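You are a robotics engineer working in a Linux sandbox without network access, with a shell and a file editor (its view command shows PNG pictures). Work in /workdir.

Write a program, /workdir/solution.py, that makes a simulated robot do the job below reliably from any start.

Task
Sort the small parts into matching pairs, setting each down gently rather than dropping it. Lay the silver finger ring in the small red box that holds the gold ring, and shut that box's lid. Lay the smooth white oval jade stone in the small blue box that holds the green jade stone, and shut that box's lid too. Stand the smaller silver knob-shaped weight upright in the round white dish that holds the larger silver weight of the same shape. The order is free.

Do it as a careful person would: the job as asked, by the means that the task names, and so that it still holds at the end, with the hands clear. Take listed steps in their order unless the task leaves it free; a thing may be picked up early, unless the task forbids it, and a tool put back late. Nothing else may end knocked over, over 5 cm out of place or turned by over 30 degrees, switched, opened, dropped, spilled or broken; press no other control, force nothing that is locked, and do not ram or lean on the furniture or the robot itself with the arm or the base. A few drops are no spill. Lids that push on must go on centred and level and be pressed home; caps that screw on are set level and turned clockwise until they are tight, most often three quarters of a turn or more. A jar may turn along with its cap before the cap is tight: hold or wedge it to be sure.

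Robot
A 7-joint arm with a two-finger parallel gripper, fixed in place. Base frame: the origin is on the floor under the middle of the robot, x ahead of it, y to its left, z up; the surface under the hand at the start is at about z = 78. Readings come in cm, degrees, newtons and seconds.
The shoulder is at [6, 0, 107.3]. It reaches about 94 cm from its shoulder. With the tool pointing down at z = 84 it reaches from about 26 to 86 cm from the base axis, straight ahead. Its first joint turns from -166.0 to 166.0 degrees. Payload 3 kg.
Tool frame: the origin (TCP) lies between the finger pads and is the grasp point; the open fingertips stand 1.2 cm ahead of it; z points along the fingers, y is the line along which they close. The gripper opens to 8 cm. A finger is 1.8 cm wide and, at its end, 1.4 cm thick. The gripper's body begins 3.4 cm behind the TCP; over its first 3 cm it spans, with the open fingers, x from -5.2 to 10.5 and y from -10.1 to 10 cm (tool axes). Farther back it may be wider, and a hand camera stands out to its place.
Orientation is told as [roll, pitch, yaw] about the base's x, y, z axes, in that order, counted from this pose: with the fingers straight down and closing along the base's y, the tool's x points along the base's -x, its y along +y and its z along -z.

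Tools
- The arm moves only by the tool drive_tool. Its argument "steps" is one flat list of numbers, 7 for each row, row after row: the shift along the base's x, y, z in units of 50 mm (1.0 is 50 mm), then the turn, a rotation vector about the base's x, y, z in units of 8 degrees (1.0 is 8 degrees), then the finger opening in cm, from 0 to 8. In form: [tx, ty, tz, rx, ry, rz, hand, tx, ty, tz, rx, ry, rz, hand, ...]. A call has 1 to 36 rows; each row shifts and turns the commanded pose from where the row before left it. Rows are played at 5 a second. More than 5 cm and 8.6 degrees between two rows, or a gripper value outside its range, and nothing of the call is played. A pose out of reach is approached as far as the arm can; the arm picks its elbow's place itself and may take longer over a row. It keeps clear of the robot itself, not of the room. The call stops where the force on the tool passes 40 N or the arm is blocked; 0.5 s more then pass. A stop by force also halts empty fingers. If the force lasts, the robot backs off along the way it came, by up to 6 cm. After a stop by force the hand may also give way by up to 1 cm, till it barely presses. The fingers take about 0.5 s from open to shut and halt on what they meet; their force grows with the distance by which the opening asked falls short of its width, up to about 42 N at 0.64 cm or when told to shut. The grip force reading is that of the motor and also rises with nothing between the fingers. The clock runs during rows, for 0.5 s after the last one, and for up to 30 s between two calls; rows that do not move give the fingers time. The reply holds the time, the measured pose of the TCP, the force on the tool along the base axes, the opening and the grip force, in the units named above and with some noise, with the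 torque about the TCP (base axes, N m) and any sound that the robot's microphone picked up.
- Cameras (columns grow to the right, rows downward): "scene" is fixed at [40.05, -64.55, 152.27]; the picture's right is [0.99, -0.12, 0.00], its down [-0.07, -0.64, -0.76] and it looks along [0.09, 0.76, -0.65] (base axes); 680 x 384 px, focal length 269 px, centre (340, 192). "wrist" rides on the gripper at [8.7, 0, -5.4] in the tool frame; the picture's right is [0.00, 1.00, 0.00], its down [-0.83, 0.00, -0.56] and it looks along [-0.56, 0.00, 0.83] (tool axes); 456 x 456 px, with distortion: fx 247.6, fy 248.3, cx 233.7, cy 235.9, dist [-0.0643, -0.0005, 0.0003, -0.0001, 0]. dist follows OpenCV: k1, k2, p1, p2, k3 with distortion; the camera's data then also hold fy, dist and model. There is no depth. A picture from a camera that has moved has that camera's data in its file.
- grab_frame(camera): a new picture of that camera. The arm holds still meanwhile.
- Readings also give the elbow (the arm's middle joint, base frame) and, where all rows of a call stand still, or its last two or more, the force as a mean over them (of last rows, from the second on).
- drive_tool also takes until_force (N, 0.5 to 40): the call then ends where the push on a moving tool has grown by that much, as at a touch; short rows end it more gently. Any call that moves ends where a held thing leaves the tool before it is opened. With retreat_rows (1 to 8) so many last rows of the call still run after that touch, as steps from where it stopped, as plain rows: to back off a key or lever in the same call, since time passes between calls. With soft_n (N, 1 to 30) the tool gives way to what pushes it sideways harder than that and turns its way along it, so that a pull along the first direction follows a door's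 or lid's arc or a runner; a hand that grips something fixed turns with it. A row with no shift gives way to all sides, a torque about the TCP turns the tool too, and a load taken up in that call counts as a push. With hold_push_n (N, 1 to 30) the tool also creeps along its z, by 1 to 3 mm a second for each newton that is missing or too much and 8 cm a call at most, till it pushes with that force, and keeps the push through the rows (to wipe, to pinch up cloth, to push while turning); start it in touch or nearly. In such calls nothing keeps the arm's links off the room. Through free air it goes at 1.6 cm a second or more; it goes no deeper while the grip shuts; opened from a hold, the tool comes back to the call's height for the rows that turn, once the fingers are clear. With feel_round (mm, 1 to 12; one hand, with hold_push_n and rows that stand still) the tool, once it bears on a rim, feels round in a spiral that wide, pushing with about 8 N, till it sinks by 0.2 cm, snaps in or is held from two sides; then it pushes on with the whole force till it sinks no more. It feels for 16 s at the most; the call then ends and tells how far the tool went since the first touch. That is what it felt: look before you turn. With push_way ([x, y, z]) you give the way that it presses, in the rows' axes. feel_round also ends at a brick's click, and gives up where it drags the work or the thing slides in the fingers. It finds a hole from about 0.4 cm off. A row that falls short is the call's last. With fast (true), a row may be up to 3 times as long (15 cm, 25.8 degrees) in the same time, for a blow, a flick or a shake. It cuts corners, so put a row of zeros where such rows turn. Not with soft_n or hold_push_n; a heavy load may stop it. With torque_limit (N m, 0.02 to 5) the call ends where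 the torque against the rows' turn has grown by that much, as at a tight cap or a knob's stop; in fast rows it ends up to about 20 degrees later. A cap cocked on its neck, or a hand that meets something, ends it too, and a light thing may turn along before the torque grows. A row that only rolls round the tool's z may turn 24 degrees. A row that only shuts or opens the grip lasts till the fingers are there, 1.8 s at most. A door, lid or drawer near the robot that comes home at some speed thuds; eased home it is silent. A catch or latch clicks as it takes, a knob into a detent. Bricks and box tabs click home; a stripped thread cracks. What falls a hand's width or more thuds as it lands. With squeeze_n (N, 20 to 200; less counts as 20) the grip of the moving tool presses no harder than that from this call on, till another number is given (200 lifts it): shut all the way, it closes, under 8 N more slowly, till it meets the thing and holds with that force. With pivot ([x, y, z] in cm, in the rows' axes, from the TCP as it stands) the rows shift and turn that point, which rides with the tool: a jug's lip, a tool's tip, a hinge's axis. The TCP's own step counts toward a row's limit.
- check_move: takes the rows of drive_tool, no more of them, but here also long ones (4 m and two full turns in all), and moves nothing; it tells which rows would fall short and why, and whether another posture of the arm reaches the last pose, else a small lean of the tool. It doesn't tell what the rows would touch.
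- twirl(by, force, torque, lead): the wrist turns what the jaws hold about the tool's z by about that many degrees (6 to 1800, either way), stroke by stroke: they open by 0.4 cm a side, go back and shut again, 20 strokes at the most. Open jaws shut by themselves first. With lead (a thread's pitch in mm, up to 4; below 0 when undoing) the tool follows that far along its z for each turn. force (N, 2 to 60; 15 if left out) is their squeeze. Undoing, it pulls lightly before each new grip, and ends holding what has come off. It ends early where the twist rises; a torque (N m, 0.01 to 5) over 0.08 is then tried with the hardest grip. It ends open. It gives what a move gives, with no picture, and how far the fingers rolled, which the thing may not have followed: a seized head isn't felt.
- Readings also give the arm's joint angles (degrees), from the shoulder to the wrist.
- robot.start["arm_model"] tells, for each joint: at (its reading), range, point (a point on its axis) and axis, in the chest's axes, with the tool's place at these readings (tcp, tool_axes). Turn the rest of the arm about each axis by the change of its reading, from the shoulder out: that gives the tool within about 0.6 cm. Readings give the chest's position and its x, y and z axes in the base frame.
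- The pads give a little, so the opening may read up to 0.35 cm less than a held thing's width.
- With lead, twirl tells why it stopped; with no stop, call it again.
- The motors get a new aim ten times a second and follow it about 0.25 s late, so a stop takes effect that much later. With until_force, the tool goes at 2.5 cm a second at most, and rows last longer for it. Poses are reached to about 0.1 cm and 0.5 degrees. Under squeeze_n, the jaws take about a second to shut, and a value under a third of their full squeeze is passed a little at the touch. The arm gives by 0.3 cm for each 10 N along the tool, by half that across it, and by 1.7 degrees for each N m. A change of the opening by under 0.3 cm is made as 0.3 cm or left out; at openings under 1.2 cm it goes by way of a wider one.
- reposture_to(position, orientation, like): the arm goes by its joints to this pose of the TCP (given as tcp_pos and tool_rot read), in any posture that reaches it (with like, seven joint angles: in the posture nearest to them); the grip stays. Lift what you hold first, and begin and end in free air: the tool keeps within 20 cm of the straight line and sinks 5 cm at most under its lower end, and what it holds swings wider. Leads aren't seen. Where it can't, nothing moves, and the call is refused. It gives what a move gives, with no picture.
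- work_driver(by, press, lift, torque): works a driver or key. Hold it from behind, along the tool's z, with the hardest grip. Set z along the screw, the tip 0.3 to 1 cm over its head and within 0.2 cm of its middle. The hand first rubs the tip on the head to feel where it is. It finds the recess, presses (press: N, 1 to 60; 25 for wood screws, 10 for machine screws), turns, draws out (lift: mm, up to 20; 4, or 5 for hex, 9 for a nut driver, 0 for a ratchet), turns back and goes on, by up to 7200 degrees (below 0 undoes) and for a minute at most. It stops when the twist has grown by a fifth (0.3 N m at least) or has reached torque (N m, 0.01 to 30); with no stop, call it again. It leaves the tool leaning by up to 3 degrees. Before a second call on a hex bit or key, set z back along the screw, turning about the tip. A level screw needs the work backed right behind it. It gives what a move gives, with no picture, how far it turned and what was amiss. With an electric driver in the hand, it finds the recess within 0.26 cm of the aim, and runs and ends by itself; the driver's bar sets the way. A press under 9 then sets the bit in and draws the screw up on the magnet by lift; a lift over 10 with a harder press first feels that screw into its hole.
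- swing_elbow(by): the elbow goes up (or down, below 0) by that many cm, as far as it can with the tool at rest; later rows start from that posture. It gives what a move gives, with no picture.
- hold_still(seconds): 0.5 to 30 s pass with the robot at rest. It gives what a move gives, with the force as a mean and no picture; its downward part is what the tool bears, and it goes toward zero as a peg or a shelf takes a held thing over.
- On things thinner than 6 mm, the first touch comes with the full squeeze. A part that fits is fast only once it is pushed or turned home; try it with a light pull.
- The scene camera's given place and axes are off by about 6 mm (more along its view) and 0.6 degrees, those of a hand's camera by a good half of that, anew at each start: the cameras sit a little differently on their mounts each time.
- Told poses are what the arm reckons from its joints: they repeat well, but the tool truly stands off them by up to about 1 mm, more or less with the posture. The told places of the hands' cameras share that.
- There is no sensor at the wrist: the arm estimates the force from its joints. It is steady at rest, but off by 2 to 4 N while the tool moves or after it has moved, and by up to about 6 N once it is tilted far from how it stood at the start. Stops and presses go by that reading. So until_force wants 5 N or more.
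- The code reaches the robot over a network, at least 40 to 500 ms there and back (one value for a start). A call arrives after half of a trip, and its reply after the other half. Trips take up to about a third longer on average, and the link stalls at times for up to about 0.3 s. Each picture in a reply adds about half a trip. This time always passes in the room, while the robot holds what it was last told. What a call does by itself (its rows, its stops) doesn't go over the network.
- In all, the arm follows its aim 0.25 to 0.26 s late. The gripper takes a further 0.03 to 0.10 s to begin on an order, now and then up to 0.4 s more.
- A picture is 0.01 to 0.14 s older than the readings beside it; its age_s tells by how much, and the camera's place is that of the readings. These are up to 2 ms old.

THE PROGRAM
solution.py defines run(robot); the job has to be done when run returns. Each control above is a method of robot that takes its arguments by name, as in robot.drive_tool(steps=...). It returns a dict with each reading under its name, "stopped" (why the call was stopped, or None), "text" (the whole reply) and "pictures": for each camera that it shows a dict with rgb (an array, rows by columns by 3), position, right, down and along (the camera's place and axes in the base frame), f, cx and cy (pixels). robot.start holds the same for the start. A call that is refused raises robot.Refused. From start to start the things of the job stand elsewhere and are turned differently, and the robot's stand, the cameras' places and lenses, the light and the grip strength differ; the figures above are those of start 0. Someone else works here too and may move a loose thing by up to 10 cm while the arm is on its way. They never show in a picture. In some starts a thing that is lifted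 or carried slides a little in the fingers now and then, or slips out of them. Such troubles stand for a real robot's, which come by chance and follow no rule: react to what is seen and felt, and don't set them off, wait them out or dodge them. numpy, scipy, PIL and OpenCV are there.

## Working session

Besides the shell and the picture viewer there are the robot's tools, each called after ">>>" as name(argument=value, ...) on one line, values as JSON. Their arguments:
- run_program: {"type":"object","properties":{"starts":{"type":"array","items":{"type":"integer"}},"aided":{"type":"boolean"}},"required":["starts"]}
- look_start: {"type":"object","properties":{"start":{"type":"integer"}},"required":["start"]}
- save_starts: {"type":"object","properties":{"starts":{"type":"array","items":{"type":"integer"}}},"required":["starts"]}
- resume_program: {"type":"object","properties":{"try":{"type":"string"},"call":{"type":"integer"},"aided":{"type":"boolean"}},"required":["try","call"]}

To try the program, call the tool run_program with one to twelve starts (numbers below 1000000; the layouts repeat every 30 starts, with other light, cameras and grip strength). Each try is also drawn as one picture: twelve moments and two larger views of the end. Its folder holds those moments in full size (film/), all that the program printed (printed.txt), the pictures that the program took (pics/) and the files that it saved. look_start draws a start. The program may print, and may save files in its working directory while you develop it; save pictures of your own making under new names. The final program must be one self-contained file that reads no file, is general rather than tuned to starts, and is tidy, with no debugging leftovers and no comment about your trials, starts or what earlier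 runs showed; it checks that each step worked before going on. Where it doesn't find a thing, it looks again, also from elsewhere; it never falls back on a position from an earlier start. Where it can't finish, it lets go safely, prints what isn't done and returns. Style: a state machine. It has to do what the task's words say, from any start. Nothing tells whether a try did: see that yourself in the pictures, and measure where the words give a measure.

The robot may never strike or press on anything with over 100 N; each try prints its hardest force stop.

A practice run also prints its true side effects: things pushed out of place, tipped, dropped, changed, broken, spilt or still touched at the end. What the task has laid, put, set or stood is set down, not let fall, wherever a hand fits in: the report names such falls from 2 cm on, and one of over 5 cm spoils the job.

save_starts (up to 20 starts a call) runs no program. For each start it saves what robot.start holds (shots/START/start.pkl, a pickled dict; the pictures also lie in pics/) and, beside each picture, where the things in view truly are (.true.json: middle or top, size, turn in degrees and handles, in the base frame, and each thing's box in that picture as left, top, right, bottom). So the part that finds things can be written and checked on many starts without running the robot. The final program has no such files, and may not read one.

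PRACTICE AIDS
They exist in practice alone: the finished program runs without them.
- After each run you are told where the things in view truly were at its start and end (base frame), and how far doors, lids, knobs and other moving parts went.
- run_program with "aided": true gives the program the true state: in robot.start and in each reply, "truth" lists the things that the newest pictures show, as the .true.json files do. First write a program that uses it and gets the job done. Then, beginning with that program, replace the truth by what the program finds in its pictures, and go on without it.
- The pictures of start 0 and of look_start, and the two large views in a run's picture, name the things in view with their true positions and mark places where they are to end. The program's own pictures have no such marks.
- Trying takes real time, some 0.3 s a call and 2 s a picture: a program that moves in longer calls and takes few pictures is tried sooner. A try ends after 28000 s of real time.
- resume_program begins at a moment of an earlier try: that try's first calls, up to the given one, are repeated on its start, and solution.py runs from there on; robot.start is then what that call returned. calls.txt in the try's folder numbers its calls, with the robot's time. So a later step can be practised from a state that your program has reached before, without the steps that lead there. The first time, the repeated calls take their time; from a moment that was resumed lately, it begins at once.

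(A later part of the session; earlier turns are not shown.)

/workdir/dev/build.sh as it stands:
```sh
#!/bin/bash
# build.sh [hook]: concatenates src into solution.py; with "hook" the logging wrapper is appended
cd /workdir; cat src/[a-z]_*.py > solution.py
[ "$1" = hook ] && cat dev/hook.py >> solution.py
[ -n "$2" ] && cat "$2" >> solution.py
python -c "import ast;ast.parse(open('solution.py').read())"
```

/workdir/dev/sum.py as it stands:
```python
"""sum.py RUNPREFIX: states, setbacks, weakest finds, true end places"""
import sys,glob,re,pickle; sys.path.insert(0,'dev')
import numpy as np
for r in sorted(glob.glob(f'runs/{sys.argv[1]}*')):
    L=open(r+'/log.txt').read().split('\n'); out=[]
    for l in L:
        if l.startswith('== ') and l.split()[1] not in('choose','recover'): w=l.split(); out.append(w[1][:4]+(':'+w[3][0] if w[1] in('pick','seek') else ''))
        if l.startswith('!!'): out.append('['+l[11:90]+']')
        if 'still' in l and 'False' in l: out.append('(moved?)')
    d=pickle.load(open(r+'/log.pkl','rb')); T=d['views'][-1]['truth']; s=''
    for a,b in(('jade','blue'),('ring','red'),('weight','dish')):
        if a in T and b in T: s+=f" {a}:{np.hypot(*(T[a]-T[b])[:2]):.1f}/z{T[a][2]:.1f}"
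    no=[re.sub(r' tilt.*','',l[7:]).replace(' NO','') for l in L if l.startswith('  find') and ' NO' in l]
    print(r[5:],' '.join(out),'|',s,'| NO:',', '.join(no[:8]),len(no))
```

>>> run_program(starts=[2439,2512,2514,2516], aided=true)

```text
start 2439: the program ran to its end; ended at 644 s after 262 calls; force stops 0; side effects: weight tipped; weight was dropped, not set down; picture: runs/054_start2439/film.png
truly, at the start (base frame, cm): ring middle [38.6, 54.8, 78.4], turned 57.0 degrees; stone box middle [20.3, 55.7, 79.3], turned -179.0 degrees; red box lid middle [20.4, 50.4, 84.5], turned to 105.0 degrees (shut 0.0, open 105.0); jade stone middle [30.4, 76.3, 78.9], turned 148.0 degrees; stone box middle [47.0, 54.0, 79.3], turned 0.0 degrees; blue box lid middle [47.0, 59.3, 84.5], turned to 105.0 degrees (shut 0.0, open 105.0); test weight middle [60.1, 62.5, 79.6], turned 157.0 degrees; gel dish top [65.0, 54.0, 78.4], turned 0.0 degrees; zoom knob middle [-4.9, 65.9, 111.9], turned to 0.0 degrees (shut 0.0, open 180.0); focus knob middle [-9.8, 63.5, 97.7], turned to -0.8 degrees (shut -90.0, open 180.0); ring middle [21.5, 55.9, 78.8], turned -179.0 degrees; microscope lamp switch middle [-2.8, 59.4, 81.5], turned to -12.0 degrees (shut -12.0, open 12.0); microscope head middle [-11.1, 70.2, 112.2], slid to -0.0 (shut -0.6, open 1.2); gem microscope middle [-8.7, 75.5, 91.1], turned 0.0 degrees; test ticket middle [22.0, 73.5, 78.0], turned 3.0 degrees
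truly, at the end (base frame, cm): red box lid middle [20.2, 56.2, 81.4], turned to -0.0 degrees (shut 0.0, open 105.0); stone box middle [47.0, 54.1, 79.3], turned 0.0 degrees; blue box lid middle [47.0, 53.6, 81.4], turned to -0.0 degrees (shut 0.0, open 105.0); test weight middle [55.4, 76.9, 78.9], turned -152.0 degrees; reference mirror middle [55.0, 70.0, 79.0], turned 0.0 degrees; turquoise stone middle [48.0, 71.1, 78.8], turned 101.0 degrees; diamond tester power button middle [63.0, 70.5, 80.1], slid to -0.0 (shut 0.0, open 0.2); sapphire stone middle [47.5, 76.3, 78.9], turned -71.0 degrees; ruby stone middle [41.4, 70.6, 79.0], turned 54.0 degrees; quartz stone middle [42.4, 75.7, 79.0], turned -118.0 degrees; loupe middle [63.1, 77.3, 78.8], turned 12.0 degrees; diamond tester middle [68.1, 70.5, 79.0], turned 0.0 degrees; sorting tray middle [39.0, 73.5, 78.6], turned 0.0 degrees; amethyst stone middle [36.5, 70.9, 79.1], turned 7.0 degrees; crumpled tissue middle [46.7, 84.1, 78.8]; jade bangle middle [58.0, 85.2, 78.6], turned 0.0 degrees
truly, parts that move: red box lid turns from 0 (shut) to 105 (open) degrees: 105 at the start, -0 to 105 on the way, -0 at the end; blue box lid turns from 0 (shut) to 105 (open) degrees: 105 at the start, -0 to 105 on the way, -0 at the end; zoom knob turns from 0 (shut) to 180 (open) degrees: 0 at the start, 0 to 0 on the way, 0 at the end; focus knob turns from -90 (shut) to 180 (open) degrees: -0.8 at the start, -0.8 to -0.8 on the way, -0.8 at the end; microscope lamp switch turns from -12 (shut) to 12 (open) degrees: -12 at the start, -12 to -12 on the way, -12 at the end; microscope head slides from -6 (shut) to 12 (open) mm: -0 at the start, -0 to -0 on the way, -0 at the end; cabinet plus button slides from 0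 (shut) to 2 (open) mm: -0 at the start, -0 to -0 on the way, -0 at the end; cabinet minus button slides from 0 (shut) to 2 (open) mm: -0 at the start, -0 to -0 on the way, -0 at the end
place: test drop
verify: the small weight is not in the white dish
reach: there is no room for the hand at the small weight
reach: there is no room for the hand at the small weight
reach: there is no room for the hand at the small weight
reach: there is no room for the hand at the small weight
reach: there is no room for the hand at the small weight
reach: there is no room for the hand at the small weight
Not done: the small weight is not in the white dish.

start 2512: the program ran to its end; ended at 567 s after 222 calls; force stops 0; side effects: none; picture: runs/054_start2512/film.png
truly, at the start (base frame, cm): ring middle [31.7, 67.0, 78.4], turned 166.0 degrees; stone box middle [9.7, 62.2, 79.3], turned 10.0 degrees; red box lid middle [8.8, 67.4, 84.5], turned to 105.0 degrees (shut 0.0, open 105.0); jade stone middle [20.4, 81.3, 78.9], turned 148.0 degrees; stone box middle [37.0, 59.0, 79.3], turned 0.0 degrees; blue box lid middle [37.0, 64.3, 84.5], turned to 105.0 degrees (shut 0.0, open 105.0); test weight middle [37.4, 69.1, 79.6], turned 109.0 degrees; gel dish top [55.0, 59.0, 78.4], turned 0.0 degrees; zoom knob middle [-14.9, 70.9, 111.9], turned to 0.0 degrees (shut 0.0, open 180.0); ring middle [8.6, 61.8, 78.8], turned 10.0 degrees; focus knob middle [-19.8, 68.5, 97.7], turned to -0.8 degrees (shut -90.0, open 180.0); microscope head middle [-21.1, 75.2, 112.2], slid to -0.0 (shut -0.6, open 1.2); microscope lamp switch middle [-12.8, 64.4, 81.5], turned to -12.0 degrees (shut -12.0, open 12.0); test ticket middle [12.0, 78.5, 78.0], turned 3.0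 degrees; jade stone middle [36.0, 59.0, 78.9], turned 0.0 degrees; amethyst stone middle [26.5, 75.9, 79.1], turned 7.0 degrees
truly, at the end (base frame, cm): stone box middle [9.6, 62.3, 79.3], turned 9.0 degrees; red box lid middle [9.7, 61.8, 81.4], turned to -0.0 degrees (shut 0.0, open 105.0); blue box lid middle [37.1, 58.7, 81.4], turned to -0.0 degrees (shut 0.0, open 105.0); test weight middle [56.4, 58.6, 80.0], turned 107.0 degrees; gel dish top [55.0, 59.0, 78.4], turned 0.0 degrees; test weight middle [53.5, 59.0, 80.4], turned 0.0 degrees; desiccant dish middle [55.0, 59.0, 80.0], turned 0.0 degrees; diamond tester middle [58.1, 75.5, 79.0], turned 0.0 degrees; rubber stamp middle [72.5, 76.0, 81.9], turned -17.0 degrees; reference mirror middle [45.0, 75.0, 79.0], turned 0.0 degrees; loupe middle [53.1, 82.3, 78.8], turned 12.0 degrees; turquoise stone middle [38.0, 76.2, 78.8], turned 101.0 degrees; ink pad middle [85.0, 76.8, 78.8], turned -90.0 degrees; jade bangle middle [57.5, 88.0, 78.6], turned 0.0 degrees; ruby stone middle [31.4, 75.6, 79.0], turned 54.0 degrees; jade bangle middle [48.0, 90.2, 78.6], turned 0.0 degrees
truly, parts that move: red box lid turns from 0 (shut) to 105 (open) degrees: 105 at the start, -0 to 105 on the way, -0 at the end; blue box lid turns from 0 (shut) to 105 (open) degrees: 105 at the start, -0 to 105 on the way, -0 at the end; zoom knob turns from 0 (shut) to 180 (open) degrees: 0 at the start, 0 to 0 on the way, 0 at the end; focus knob turns from -90 (shut) to 180 (open) degrees: -0.8 at the start, -0.8 to -0.8 on the way, -0.8 at the end; microscope head slides from -6 (shut) to 12 (open) mm: -0 at the start, -0 to -0 on the way, -0 at the end; microscope lamp switch turns from -12 (shut) to 12 (open) degrees: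 -12 at the start, -12 to -12 on the way, -12 at the end; cabinet plus button slides from 0 (shut) to 2 (open) mm: -0 at the start, -0 to -0 on the way, -0 at the end; diamond tester power button slides from 0 (shut) to 2 (open) mm: -0 at the start, -0 to -0 on the way, -0 at the end
pick: the jaws did not close on the silver ring alone
place: test drop

start 2514: the program ran to its end; ended at 1004 s after 397 calls; force stops 0; side effects: none; picture: runs/054_start2514/film.png
truly, at the start (base frame, cm): ring middle [69.2, 12.7, 78.4], turned 70.0 degrees; stone box middle [39.8, 25.0, 79.3], turned 77.0 degrees; red box lid middle [34.6, 26.2, 84.5], turned to 105.0 degrees (shut 0.0, open 105.0); jade stone middle [68.4, 32.5, 78.9], turned 103.0 degrees; stone box middle [64.3, 4.9, 79.3], turned -45.0 degrees; blue box lid middle [68.1, 8.7, 84.5], turned to 105.0 degrees (shut 0.0, open 105.0); test weight middle [83.1, -20.0, 79.6], turned -52.0 degrees; gel dish top [77.1, -7.8, 78.4], turned -45.0 degrees; jade stone middle [63.6, 5.7, 78.9], turned -45.0 degrees; ring middle [39.7, 23.7, 78.8], turned 77.0 degrees; test weight middle [76.0, -6.7, 80.4], turned -45.0 degrees; ruby stone middle [72.1, 20.7, 79.0], turned 9.0 degrees; amethyst stone middle [68.9, 24.4, 79.1], turned -38.0 degrees; desiccant dish middle [77.1, -7.8, 80.0], turned -45.0 degrees; turquoise stone middle [77.2, 16.4, 78.8], turned 56.0 degrees; sorting tray middle [72.5, 24.4, 78.6], turned -45.0 degrees
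truly, at the end (base frame, cm): stone box middle [39.9, 25.0, 79.3], turned 77.0 degrees; red box lid middle [40.4, 24.9, 81.4], turned to -0.0 degrees (shut 0.0, open 105.0); stone box middle [64.5, 5.0, 79.3], turned -45.0 degrees; blue box lid middle [64.1, 4.6, 81.4], turned to -0.0 degrees (shut 0.0, open 105.0); test weight middle [57.5, 22.2, 79.6], turned 66.0 degrees; amethyst stone middle [68.9, 24.4, 79.1], turned -38.0 degrees; test ticket middle [60.5, 36.5, 78.0], turned -42.0 degrees; ruby stone middle [72.1, 20.6, 79.0], turned 9.0 degrees; citrine stone middle [71.7, 28.3, 79.0], turned 150.0 degrees; sorting tray middle [72.4, 24.4, 78.6], turned -45.0 degrees; crumpled tissue middle [85.4, 26.4, 78.8]; microscope lamp switch middle [33.0, 44.0, 81.5], turned to -12.0 degrees (shut -12.0, open 12.0); zoom knob middle [36.1, 50.1, 111.9], turned to 0.0 degrees (shut 0.0, open 180.0); paper cup middle [59.7, 58.8, 81.5], turned -45.0 degrees; gem microscope middle [40.2, 59.6, 91.1], turned -45.0 degrees; jade bangle middle [94.2, 19.2, 78.6], turned -45.0 degrees
truly, parts that move: red box lid turns from 0 (shut) to 105 (open) degrees: 105 at the start, -0 to 105 on the way, -0 at the end; blue box lid turns from 0 (shut) to 105 (open) degrees: 105 at the start, -0 to 105 on the way, -0 at the end; zoom knob turns from 0 (shut) to 180 (open) degrees: 0 at the start, 0 to 0 on the way, 0 at the end; microscope head slides from -6 (shut) to 12 (open) mm: -0 at the start, -0 to -0 on the way, -0 at the end; focus knob turns from -90 (shut) to 180 (open) degrees: -0.8 at the start, -0.8 to -0.8 on the way, -0.8 at the end; microscope lamp switch turns from -12 (shut) to 12 (open) degrees: -12 at the start, -12 to -12 on the way, -12 at the end; right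 gas strut turns from -40 (shut) to 25 (open) degrees: -0 at the start, -0 to -0 on the way, -0 at the end; cabinet plus button slides from 0 (shut) to 2 (open) mm: -0 at the start, -0 to -0 on the way, -0 at the end
place: test drop
pick: stopped in row 5: the held thing left the tool; the commanded pose is now the measured one
Not done: the small weight is not in the white dish.

start 2516: the program ran to its end; ended at 713 s after 273 calls; force stops 0; side effects: none; picture: runs/054_start2516/film.png
truly, at the start (base frame, cm): ring middle [48.9, 54.8, 78.4], turned -88.0 degrees; stone box middle [25.4, 48.8, 79.3], turned 141.0 degrees; red box lid middle [22.1, 44.7, 84.5], turned to 105.0 degrees (shut 0.0, open 105.0); jade stone middle [25.4, 76.3, 78.9], turned 148.0 degrees; stone box middle [42.0, 54.0, 79.3], turned 0.0 degrees; blue box lid middle [42.0, 59.3, 84.5], turned to 105.0 degrees (shut 0.0, open 105.0); gel dish top [60.0, 54.0, 78.4], turned 0.0 degrees; ring middle [26.5, 48.2, 78.8], turned 141.0 degrees; jade stone middle [41.0, 54.0, 78.9], turned 0.0 degrees; amethyst stone middle [31.5, 70.9, 79.1], turned 7.0 degrees; test ticket middle [17.0, 73.5, 78.0], turned 3.0 degrees; ruby stone middle [36.4, 70.6, 79.0], turned 54.0 degrees; sorting tray middle [34.0, 73.5, 78.6], turned 0.0 degrees; citrine stone middle [30.7, 75.8, 79.0], turned -165.0 degrees; turquoise stone middle [43.0, 71.2, 78.8], turned 101.0 degrees; quartz stone middle [37.4, 75.7, 79.0], turned -118.0 degrees
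truly, at the end (base frame, cm): stone box middle [25.5, 49.0, 79.3], turned 141.0 degrees; red box lid middle [25.8, 49.3, 81.4], turned to -0.0 degrees (shut 0.0, open 105.0); stone box middle [42.1, 54.2, 79.3], turned 0.0 degrees; blue box lid middle [42.1, 53.7, 81.4], turned to -0.0 degrees (shut 0.0, open 105.0); test weight middle [61.1, 53.7, 80.0], turned -21.0 degrees; gel dish top [60.0, 54.0, 78.4], turned 0.0 degrees; test weight middle [58.5, 54.0, 80.4], turned 0.0 degrees; desiccant dish middle [60.0, 54.0, 80.0], turned 0.0 degrees; diamond tester power button middle [58.0, 70.5, 80.1], slid to -0.0 (shut 0.0, open 0.2); reference mirror middle [50.0, 70.0, 79.0], turned 0.0 degrees; diamond tester middle [63.1, 70.5, 79.0], turned 0.0 degrees; turquoise stone middle [43.0, 71.2, 78.8], turned 101.0 degrees; loupe middle [58.1, 77.3, 78.8], turned 12.0 degrees; ruby stone middle [36.4, 70.6, 79.0], turned 54.0 degrees; sapphire stone middle [42.5, 76.3, 78.9], turned -71.0 degrees; rubber stamp middle [77.5, 71.0, 81.9], turned -17.0 degrees
truly, parts that move: red box lid turns from 0 (shut) to 105 (open) degrees: 105 at the start, -0 to 105 on the way, -0 at the end; blue box lid turns from 0 (shut) to 105 (open) degrees: 105 at the start, -0 to 105 on the way, -0 at the end; microscope head slides from -6 (shut) to 12 (open) mm: -0 at the start, -0 to -0 on the way, -0 at the end; microscope lamp switch turns from -12 (shut) to 12 (open) degrees: -12 at the start, -12 to -12 on the way, -12 at the end; focus knob turns from -90 (shut) to 180 (open) degrees: -0.8 at the start, -0.8 to -0.8 on the way, -0.8 at the end; cabinet plus button slides from 0 (shut) to 2 (open) mm: -0 at the start, -0 to -0 on the way, -0 at the end; cabinet minus button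 slides from 0 (shut) to 2 (open) mm: -0 at the start, -0 to -0 on the way, -0 at the end; cabinet drying button slides from 0 (shut) to 2 (open) mm: -0 at the start, -0 to -0 on the way, -0 at the end
place: test drop
```

```bash
cd /workdir && dev/build.sh && python dev/sum.py 054 | cut -c1-420; grep -c "leant" runs/054*/log.txt | cut -d: -f2 | tr '\n' ' '
```

```text
054_start2439 surv reac slid reac pick:j plac veri shut reac pick:r plac veri shut reac pick:w plac [place test drop] veri [verify the small weight is not in the white dish] seek:w reac [reach there is no room for the hand at the small weight] reac [reach there is no room for the hand at the small weight] reac [reach there is no room for the hand at the small weight] reac [reach there is no room for the hand at the s
054_start2512 surv reac slid reac pick:j plac veri shut reac pick:r [pick the jaws did not close on the silver ring alone] reac pick:r plac veri shut reac pick:w plac [place test drop] reac pick:w plac veri fini |  jade:1.3/z78.3 ring:1.7/z78.2 weight:1.5/z78.4 | NO:  0
054_start2514 surv reac slid reac pick:j plac veri shut reac pick:r plac veri shut reac pick:w plac [place test drop] reac pick:w plac park reac (moved?) pick:w plac park reac pick:w plac park reac pick:w [pick stopped in row 5: the held thing left the tool; the commanded pose is now ] reac pick:w plac park reac pick:w plac park reac pick:w plac park fini |  jade:1.3/z78.1 ring:1.7/z78.3 weight:35.8/z78.0 | NO: large
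054_start2516 surv reac slid reac pick:j plac veri shut reac pick:w plac [place test drop] reac pick:r plac veri shut reac pick:w plac park reac pick:w plac park reac pick:w plac veri fini |  jade:0.8/z78.2 ring:1.4/z78.1 weight:1.1/z78.4 | NO:  0
0 0 0 0 
```

```bash
cd /workdir && ls && wc -l src/*.py solution.py && grep -n "setbacks\|MAX_SETBACKS" src/*.py | head -30
```

```text
dev
pics
runs
shots
solution.py
src
start0
   125 src/a_base.py
   141 src/b_shapes.py
   287 src/c_vision.py
   159 src/d_arm.py
   230 src/e_scene.py
   287 src/f_plan.py
   456 src/g_job.py
  1685 solution.py
  3370 total
src/e_scene.py:72:    setbacks: int = 0
src/g_job.py:3:MAX_SETBACKS = 8      # for each pairing
src/g_job.py:36:        self.job.setbacks += 1
src/g_job.py:37:        if self.job.setbacks < MAX_SETBACKS + 3:
src/g_job.py:69:        jobs = [job for job in self.scene.pairings if not job.done and job.setbacks < MAX_SETBACKS]
src/g_job.py:72:        self.job = min(jobs, key=lambda job: (not job.inside, self.difficulty(job) + 4 * job.setbacks))
src/g_job.py:81:            views = self.look_from_above(*((16, 35), (28, -35), (10, 0))[job.setbacks % 3])
src/g_job.py:184:            return self.place if job.setbacks % 2 and job.holder.pose is not None else self.park
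src/g_job.py:202:        self.job.setbacks += 1
```

```bash
cd /workdir && cut -c1-170 runs/054_start2514/log.txt | grep -v "^ *drive\|^ *check\|^ *grab" | head -150
```

```text
== survey  cpu 0
   #1 t2 call 5  [38.83, 3.2, 111.48] [0.0, -0.2, -0.1] F [0.0, -0.4, 0.9] w 8.0 0.1 q3 0.3 q7 5.4  
   #2 t3 call 0  [38.8, 3.19, 112.02] [0.2, -4.8, 5.5] F [0.1, 0.4, -0.4] w 8.0 0.0 q3 -2.3 q7 1.6  
   #3 t5 call 0  [34.75, -16.23, 111.98] [0.0, -4.9, -29.5] F [0.0, -0.4, 1.9] w 8.0 0.1 q3 -0.4 q7 0.3  
   #4 look 0
   #5 t7 call 0  [38.88, 3.23, 111.98] [0.0, -5.0, 5.7] F [-0.4, -1.9, 1.4] w 8.0 0.0 q3 0.1 q7 -0.2  
   #6 look 1
   #7 t10 call 0  [31.08, 21.46, 112.0] [-0.1, -5.2, 40.5] F [0.5, -0.9, 0.5] w 8.0 0.1 q3 1.0 q7 -0.5  
   #8 look 2
   #9 t12 call 0  [22.67, 28.51, 111.98] [0.0, -5.2, 59.4] F [-0.1, -1.5, 0.7] w 8.0 0.0 q3 1.3 q7 -0.7  
   #10 t13 call 0  [12.43, 32.39, 111.96] [-0.1, -4.9, 78.9] F [1.5, 0.4, 0.5] w 8.0 0.0 q3 1.7 q7 -1.2  
   #11 t16 call 0  [13.81, 38.89, 99.04] [-0.2, -10.0, 45.2] F [-0.9, -2.0, -0.8] w 8.0 0.0 q3 -27.7 q7 55.0  
   #12 look 3
   #13 t18 call 0  [21.61, 31.11, 99.07] [0.3, -10.1, 45.1] F [-0.5, -1.5, 1.2] w 8.0 0.0 q3 3.4 q7 20.4  
   #14 look 4
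   #15 t20 call 0  [29.32, 23.3, 98.97] [0.1, -9.9, 44.9] F [0.9, -0.2, -0.2] w 8.0 0.1 q3 0.4 q7 -0.3  
   #16 look 5
   #17 t22 call 0  [37.14, 15.53, 99.01] [0.2, -9.9, 45.0] F [0.4, 0.9, 0.0] w 8.0 0.1 q3 -3.1 q7 -21.7  
   #18 look 6
   #19 t24 call 0  [44.93, 7.82, 99.03] [0.2, -9.9, 45.1] F [0.7, 0.0, -1.5] w 8.0 0.0 q3 -5.6 q7 -39.8  
   #20 look 7
   #21 t26 call 0  [52.69, -0.04, 98.95] [0.2, -9.9, 45.0] F [-0.6, -1.4, 0.0] w 8.0 0.1 q3 -7.6 q7 -53.8  
   #22 look 8
   #23 t28 call 0  [60.48, -7.79, 99.08] [0.1, -10.1, 44.8] F [0.1, -0.4, 1.0] w 8.0 0.0 q3 5.4 q7 -62.9  
   #24 look 9
   #25 t30 call 0  [68.2, -15.58, 99.01] [0.1, -9.9, 44.9] F [-0.3, -0.6, 0.9] w 8.0 0.1 q3 10.4 q7 -65.1  
   #26 look 10
   #27 t32 call 0  [76.05, -23.34, 99.0] [0.1, -9.9, 45.0] F [0.6, -3.0, 1.8] w 8.0 0.1 q3 8.3 q7 -67.2  
   #28 look 11
  find blue box OK 0.56 tilt 105 [64.31, 4.82, 78.0, -45.0] next 0.29 err [0.01, -0.08, 0.0, 0.0]
  find red box OK 0.53 tilt 105 [39.86, 24.92, 78.0, 76.88] next 0.05 err [0.06, -0.08, 0.0, -0.12]
  find white dish OK 0.52 tilt 0 [77.03, -7.9, 78.0, 0.0] next 0.35 err [-0.07, -0.1, 0.0, 0.0]
   #29 t46 call 6  [79.7, -10.77, 99.0] [0.0, 15.1, 70.2] F [0.3, -1.1, 0.6] w 8.0 0.0 q3 4.7 q7 -69.3  
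   #30 look 12
   #31 t50 call 8  [75.65, 0.27, 99.01] [0.0, 14.8, 20.0] F [0.5, 0.0, 1.2] w 8.0 0.0 q3 1.7 q7 -17.0  
   #32 look 13
   #33 t52 call 8  [71.73, 11.4, 99.06] [-0.1, 15.1, 70.2] F [0.0, -0.9, 1.9] w 8.0 0.1 q3 9.6 q7 -49.1  
   #34 look 14
   #35 t55 call 8  [64.12, 18.92, 99.05] [-0.1, 14.8, 19.6] F [-0.6, -1.4, -1.5] w 8.0 0.0 q3 7.6 q7 0.7  
   #36 look 15
   #37 t58 call 8  [56.57, 26.44, 98.98] [-0.1, 15.0, 70.2] F [1.0, -2.5, 0.2] w 8.0 0.1 q3 15.9 q7 -31.8  
   #38 look 16
   #39 t61 call 8  [48.98, 34.11, 99.02] [-0.2, 15.0, 19.7] F [-0.8, -1.7, 2.1] w 8.0 0.1 q3 16.1 q7 18.0  
   #40 look 17
  find green jade OK 0.84 tilt 0 [63.65, 5.53, 78.4, -48.75] next - err [0.05, -0.17, 0.0, -3.75]
  find gold ring OK 0.41 tilt 0 [39.51, 23.64, 78.4, 77.81] next - err [0.05, -0.12, 0.0, 0.81]
  find large weight NO 0.16 tilt 0 [76.1, -6.7, 78.4, 0.0] next - err [0.1, 0.0, 0.0, 0.0]
  find large weight OK 0.22 tilt 0 [75.86, -6.82, 78.4, 0.0] next - err [-0.14, -0.12, 0.0, 0.0]
   #41 t83 call 5  [61.41, 33.92, 96.03] [-0.2, 7.8, 17.7] F [-0.3, -0.1, 2.4] w 8.0 0.1 q3 12.3 q7 16.4  
   #42 t85 call 5  [73.94, 33.71, 93.08] [-0.1, 0.1, 15.2] F [0.0, -2.4, 0.8] w 8.0 0.0 q3 8.9 q7 14.5  
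   #43 look 18
   #44 t88 call 10  [70.41, 33.36, 93.05] [-0.1, 0.1, 82.4] F [1.2, -2.6, 1.7] w 8.0 0.1 q3 20.6 q7 -46.8  
   #45 t91 call 10  [66.81, 33.09, 93.02] [-0.1, 0.0, 149.9] F [1.9, 1.0, 0.9] w 8.0 0.0 q3 34.5 q7 -107.4  
   #46 t92 call 0  [66.88, 33.06, 93.03] [-0.1, 0.0, 149.9] F [1.7, 0.4, 1.7] w 8.0 0.0 q3 28.6 q7 -110.0  
   #47 look 19
  find white jade OK 0.68 tilt 0 [68.4, 32.38, 78.2, -78.75] next 0.15 err [0.0, -0.12, -0.2, -1.75]
  find tray OK 0.79 tilt 0 [72.48, 24.25, 78.0, -45.0] next 0.2 err [-0.02, -0.15, 0.0, 0.0]
  find white jade OK 0.99 tilt 0 [68.42, 32.36, 78.4, -77.81] next - err [0.02, -0.14, 0.0, -0.81]
   #48 t124 call 5  [75.29, 23.67, 93.06] [-0.1, -0.1, 150.0] F [-0.8, -0.2, 0.2] w 8.0 0.2 q3 26.0 q7 -121.0  
   #49 t126 call 0  [75.32, 23.7, 93.01] [-0.1, 0.0, 149.9] F [-0.8, -0.8, 0.0] w 8.0 0.0 q3 15.5 q7 -125.1  
   #50 look 20
   #51 t130 call 10  [78.61, 22.53, 93.01] [-0.3, -0.1, 82.3] F [-0.3, -2.3, 0.1] w 8.0 0.2 q3 4.1 q7 -63.6  
   #52 t132 call 10  [81.84, 21.33, 93.08] [0.0, -0.3, 14.9] F [0.3, -1.9, -1.0] w 8.0 0.1 q3 -6.1 q7 -1.1  
   #53 look 21
  find silver ring NO 0.09 tilt 0 [80.2, 20.81, 78.4, -3.75] next 0.09 err [11.23, 8.03, 0.4, -73.75]
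   #54 t138 call 4  [74.4, 14.24, 92.94] [0.0, -0.2, 15.1] F [0.7, -1.8, 1.2] w 8.0 0.0 q3 -7.1 q7 -6.3  
   #55 look 22
   #56 t139 call 1  [74.44, 14.26, 92.95] [0.0, -0.1, 15.1] F [0.5, -2.0, 1.2] w 8.0 0.0 q3 -7.1 q7 -6.2  
   #57 t142 call 10  [71.03, 13.98, 92.99] [-0.3, 0.1, 82.7] F [0.6, 0.5, 0.2] w 8.0 0.0 q3 2.7 q7 -69.3  
   #58 t145 call 10  [67.72, 13.68, 92.97] [-0.2, 0.2, 150.3] F [0.8, -0.9, 1.0] w 8.0 0.0 q3 14.7 q7 -132.7  
   #59 look 23
  find silver ring OK 0.25 tilt 0 [68.97, 12.65, 78.0, 68.44] next 0.12 err [0.0, -0.13, 0.0, -1.56]
  find silver ring OK 0.38 tilt 0 [68.97, 12.65, 78.0, 68.44] next - err [0.0, -0.14, 0.0, -1.56]
   #60 t160 call 1  [67.71, 13.67, 92.96] [-0.2, 0.1, 150.1] F [0.8, -0.7, 1.3] w 8.0 0.0 q3 14.6 q7 -132.5  
   #61 t162 call 6  [72.88, -1.78, 92.96] [-0.2, 0.0, 150.2] F [0.7, 0.4, 0.7] w 8.0 0.0 q3 11.6 q7 -147.5  
   #62 t164 call 6  [78.11, -17.32, 93.02] [-0.2, -0.1, 149.7] F [0.4, 1.0, 0.8] w 8.0 0.1 q3 9.2 q7 -159.9  
   #63 look 24
   #64 t168 call 13  [81.37, -23.05, 93.01] [0.0, -0.1, 59.8] F [1.1, -1.9, -0.6] w 8.0 0.1 q3 -6.9 q7 -79.0  
   #65 look 25
  find small weight OK 0.31 tilt 0 [83.01, -20.14, 78.0, 0.0] next 0.02 err [-0.09, -0.14, 0.0, 0.0]
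  find small weight OK 0.47 tilt 0 [83.01, -20.14, 78.0, 0.0] next - err [-0.09, -0.14, 0.0, 0.0]
== choose  cpu 86
== reach white jade cpu 103
  plan 8.9 [68.51, 32.59, 80.7, 60.0, 0.0] 0.0
   #66 t194 call 7  [77.1, -4.47, 92.99] [-0.2, 0.0, 60.0] F [-0.6, -1.5, 1.2] w 8.0 0.0 q3 -4.9 q7 -65.5  
   #67 t196 call 7  [72.78, 14.02, 93.01] [-0.2, 0.0, 60.0] F [-0.5, -1.8, 0.4] w 8.0 0.0 q3 -3.2 q7 -49.3  
   #68 t198 call 7  [68.6, 32.58, 92.91] [-0.1, 0.0, 60.0] F [0.6, -1.5, -0.3] w 8.0 0.1 q3 0.7 q7 -32.1  
   #69 look 26
  find white jade OK 0.96 tilt 0 [68.43, 32.33, 78.4, -76.88] next - err [0.03, -0.17, 0.0, 0.12]
  find tray OK 0.82 tilt 0 [72.51, 24.3, 78.0, -45.0] next 0.43 err [0.01, -0.1, 0.0, 0.0]
  plan 8.69 [68.52, 32.57, 80.7, 60.0, 0.0] 0.0
   #70 t205 call 1  [68.56, 32.6, 93.01] [-0.1, -0.1, 60.0] F [0.9, -1.5, -0.2] w 8.0 0.1 q3 0.8 q7 -32.2  
   #71 t210 call 2  [68.56, 32.61, 93.01] [-0.1, -0.1, 60.0] F [0.9, -1.5, -0.2] w 0.0 0.0 q3 0.8 q7 -32.2  
   #72 t214 call 15 8 [68.49, 32.56, 85.65] [-0.1, -0.1, 60.0] F [-1.0, 0.7, 1.6] w 0.0 0.1 q3 -0.6 q7 -32.8  
   #73 look 27
  still white jade True 0.64 [-0.03, -0.08]
== slide white jade cpu 114
   #74 t216 call 4  [68.53, 32.59, 82.23] [-0.1, -0.1, 60.0] F [1.5, 0.9, 2.5] w 0.0 0.0 q3 -0.4 q7 -32.8  
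   #75 t219 call 16 6 [68.55, 32.64, 80.73] [0.0, -0.1, 60.0] F [-0.8, -0.3, 3.3] w 0.0 0.1 q3 -0.3 q7 -32.7 stopped in row 14: the force on the tool changed by as much  
   #76 t221 call 6  [67.89, 30.92, 80.71] [-0.1, 0.1, 60.1] F [0.1, 1.9, 4.2] w 0.0 0.0 q3 -0.4 q7 -33.6  
   #77 t223 call 3  [67.87, 30.87, 82.43] [0.0, 0.3, 60.1] F [-0.9, -2.9, -0.1] w 0.0 0.0 q3 -0.4 q7 -33.5  
   #78 t225 call 6  [67.85, 30.82, 92.93] [0.0, 0.3, 60.0] F [0.8, -1.6, 0.9] w 0.0 0.0 q3 0.1 q7 -33.4  
   #79 t226 call 2  [67.86, 30.81, 92.95] [0.0, 0.3, 60.0] F [1.0, -2.0, 0.9] w 8.0 0.1 q3 0.1 q7 -33.4  
== reach white jade cpu 114
  plan 7.69 [67.81, 30.54, 79.82, 98.12, 10.0] 3.7
   #80 t231 call 6  [67.79, 30.55, 92.94] [-0.2, -10.1, 98.3] F [-0.1, 0.1, -0.4] w 8.0 0.0 q3 11.8 q7 -76.9  
   #81 look 28
  find white jade OK 1.02 tilt 0 [67.74, 30.51, 78.4, -77.81] next - err [0.04, -0.19, 0.0, -0.81]
  find tray OK 0.7 tilt 0 [72.51, 24.26, 78.0, -45.0] next 0.11 err [0.01, -0.14, 0.0, 0.0]
  plan 7.7 [67.75, 30.41, 79.82, 97.19, 10.0] 3.7
   #82 t236 call 1  [67.72, 30.4, 93.01] [-0.2, -10.1, 97.0] F [1.5, 1.3, -0.5] w 8.0 0.0 q3 11.6 q7 -75.8  
   #83 t239 call 2  [67.72, 30.41, 92.99] [-0.2, -10.1, 97.1] F [1.6, 1.3, -0.5] w 3.7 0.1 q3 11.6 q7 -75.8  
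   #84 t244 call 17 8 [67.73, 30.38, 84.83] [-0.2, -10.1, 97.1] F [0.0, -0.3, 1.5] w 3.7 0.2 q3 11.3 q7 -76.5  
   #85 look 29
  still white jade True 0.8 [0.0, -0.02]
== pick white jade cpu 120
   #86 t246 call 4  [67.77, 30.38, 81.66] [-0.2, -10.1, 97.1] F [0.0, -0.4, 0.6] w 3.7 0.1 q3 9.8 q7 -77.7  
   #87 t250 call 18 6 [67.8, 30.37, 79.77] [-0.1, -10.1, 97.1] F [-0.1, -0.3, 1.1] w 3.7 0.1 q3 9.7 q7 -77.8 stopped in row 16: the force on the tool changed by as much  
   #88 t251 call 1  [67.69, 30.44, 79.76] [-0.1, -10.1, 97.6] F [-0.2, -1.0, 1.5] w 3.7 0.0 q3 9.9 q7 -78.2  
   #89 t253 call 2  [67.71, 30.44, 79.8] [0.1, -9.8, 97.5] F [1.0, -0.5, 1.0] w 1.74 17.6 q3 9.7 q7 -77.9  
   #90 t254 call 3  [67.7, 30.44, 81.87] [0.1, -9.8, 97.5] F [-0.1, 0.0, -0.2] w 1.74 17.6 q3 10.0 q7 -77.6  
   #91 t256 call 6  [67.65, 30.42, 93.01] [0.1, -9.8, 97.5] F [0.6, -0.7, 0.3] w 1.74 17.3 q3 11.3 q7 -76.2  
== place white jade cpu 120
  plan 7.58 [63.5, 3.8, 80.81, 45.0, 10.0] 0.0
   #92 t259 call 7  [65.59, 17.17, 93.06] [0.0, -10.1, 71.0] F [0.5, -0.8, -0.4] w 1.74 17.7 q3 6.0 q7 -64.0  
   #93 t261 call 7  [63.47, 3.84, 93.0] [0.2, -10.1, 45.1] F [2.0, 1.1, -0.1] w 1.74 17.5 q3 -0.8 q7 -52.3  
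   #94 look 30
  inhand [-0.13, 0.05, -0.04] tilt 0
  find blue box OK 0.71 tilt 105 [64.34, 4.85, 78.0, -45.0] next - err [0.04, -0.05, 0.0, 0.0]
  find green jade OK 0.81 tilt 0 [63.5, 5.47, 78.4, -38.44] next - err [-0.1, -0.23, 0.0, 6.56]
  plan 9.1 [63.11, 4.04, 80.84, 45.0, 10.0] 0.0
   #95 t264 call 1  [63.1, 4.02, 92.97] [0.2, -10.1, 45.1] F [0.9, 0.2, -0.3] w 1.74 17.6 q3 -0.7 q7 -52.2  
   #96 t267 call 15 8 [63.08, 4.0, 85.75] [0.2, -10.1, 45.1] F [0.2, -0.3, 0.7] w 1.74 17.8 q3 1.0 q7 -55.2  
   #97 look 31
  inhand [-0.1, 0.05, 0.06] tilt 0
  still blue box True 0.28 [0.0, 0.03]
   #98 t273 call 20 6 [63.18, 4.05, 80.87] [0.2, -10.1, 45.1] F [1.2, -0.7, 1.1] w 1.74 17.5 q3 1.0 q7 -58.6  
   #99 t274 call 2  [63.18, 4.06, 80.74] [0.2, -10.1, 45.1] F [1.4, -1.0, 1.4] w 2.44 0.1 q3 1.0 q7 -58.6  
   #100 t276 call 3  [63.1, 4.02, 82.77] [0.2, -10.1, 45.1] F [2.8, 1.0, 0.3] w 2.44 0.1 q3 0.3 q7 -57.6  
   #101 t278 call 6  [63.1, 4.07, 92.95] [0.2, -10.1, 45.1] F [1.7, 0.1, -1.0] w 2.44 0.1 q3 -2.1 q7 -52.5  
== verify white jade cpu 122
   #102 t279 call 1  [63.07, 4.08, 92.96] [0.2, -10.1, 45.1] F [1.7, -0.2, -0.6] w 2.44 0.0 q3 -2.1 q7 -52.5  
   #103 t280 call 2  [63.06, 4.09, 92.97] [0.1, -10.1, 45.1] F [0.1, 0.1, -0.1] w 8.0 0.0 q3 -2.1 q7 -52.5  
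   #104 t282 call 3  [68.42, 8.81, 93.09] [0.0, 0.4, 44.9] F [-0.4, -1.1, -2.2] w 8.0 0.1 q3 -3.8 q7 -38.0  
   #105 look 32
  find blue box OK 0.97 tilt 105 [64.31, 4.85, 78.0, -45.0] next - err [0.01, -0.05, 0.0, 0.0]
  find green jade OK 0.2 tilt 0 [63.63, 5.55, 78.4, -36.56] next - err [0.03, -0.15, 0.0, 8.44]
  find white jade OK 0.49 tilt 0 [63.49, 4.2, 78.4, 30.94] next - err [-0.01, 0.1, 0.3, -0.06]
== choose white jade cpu 123
== shut white jade cpu 131
```

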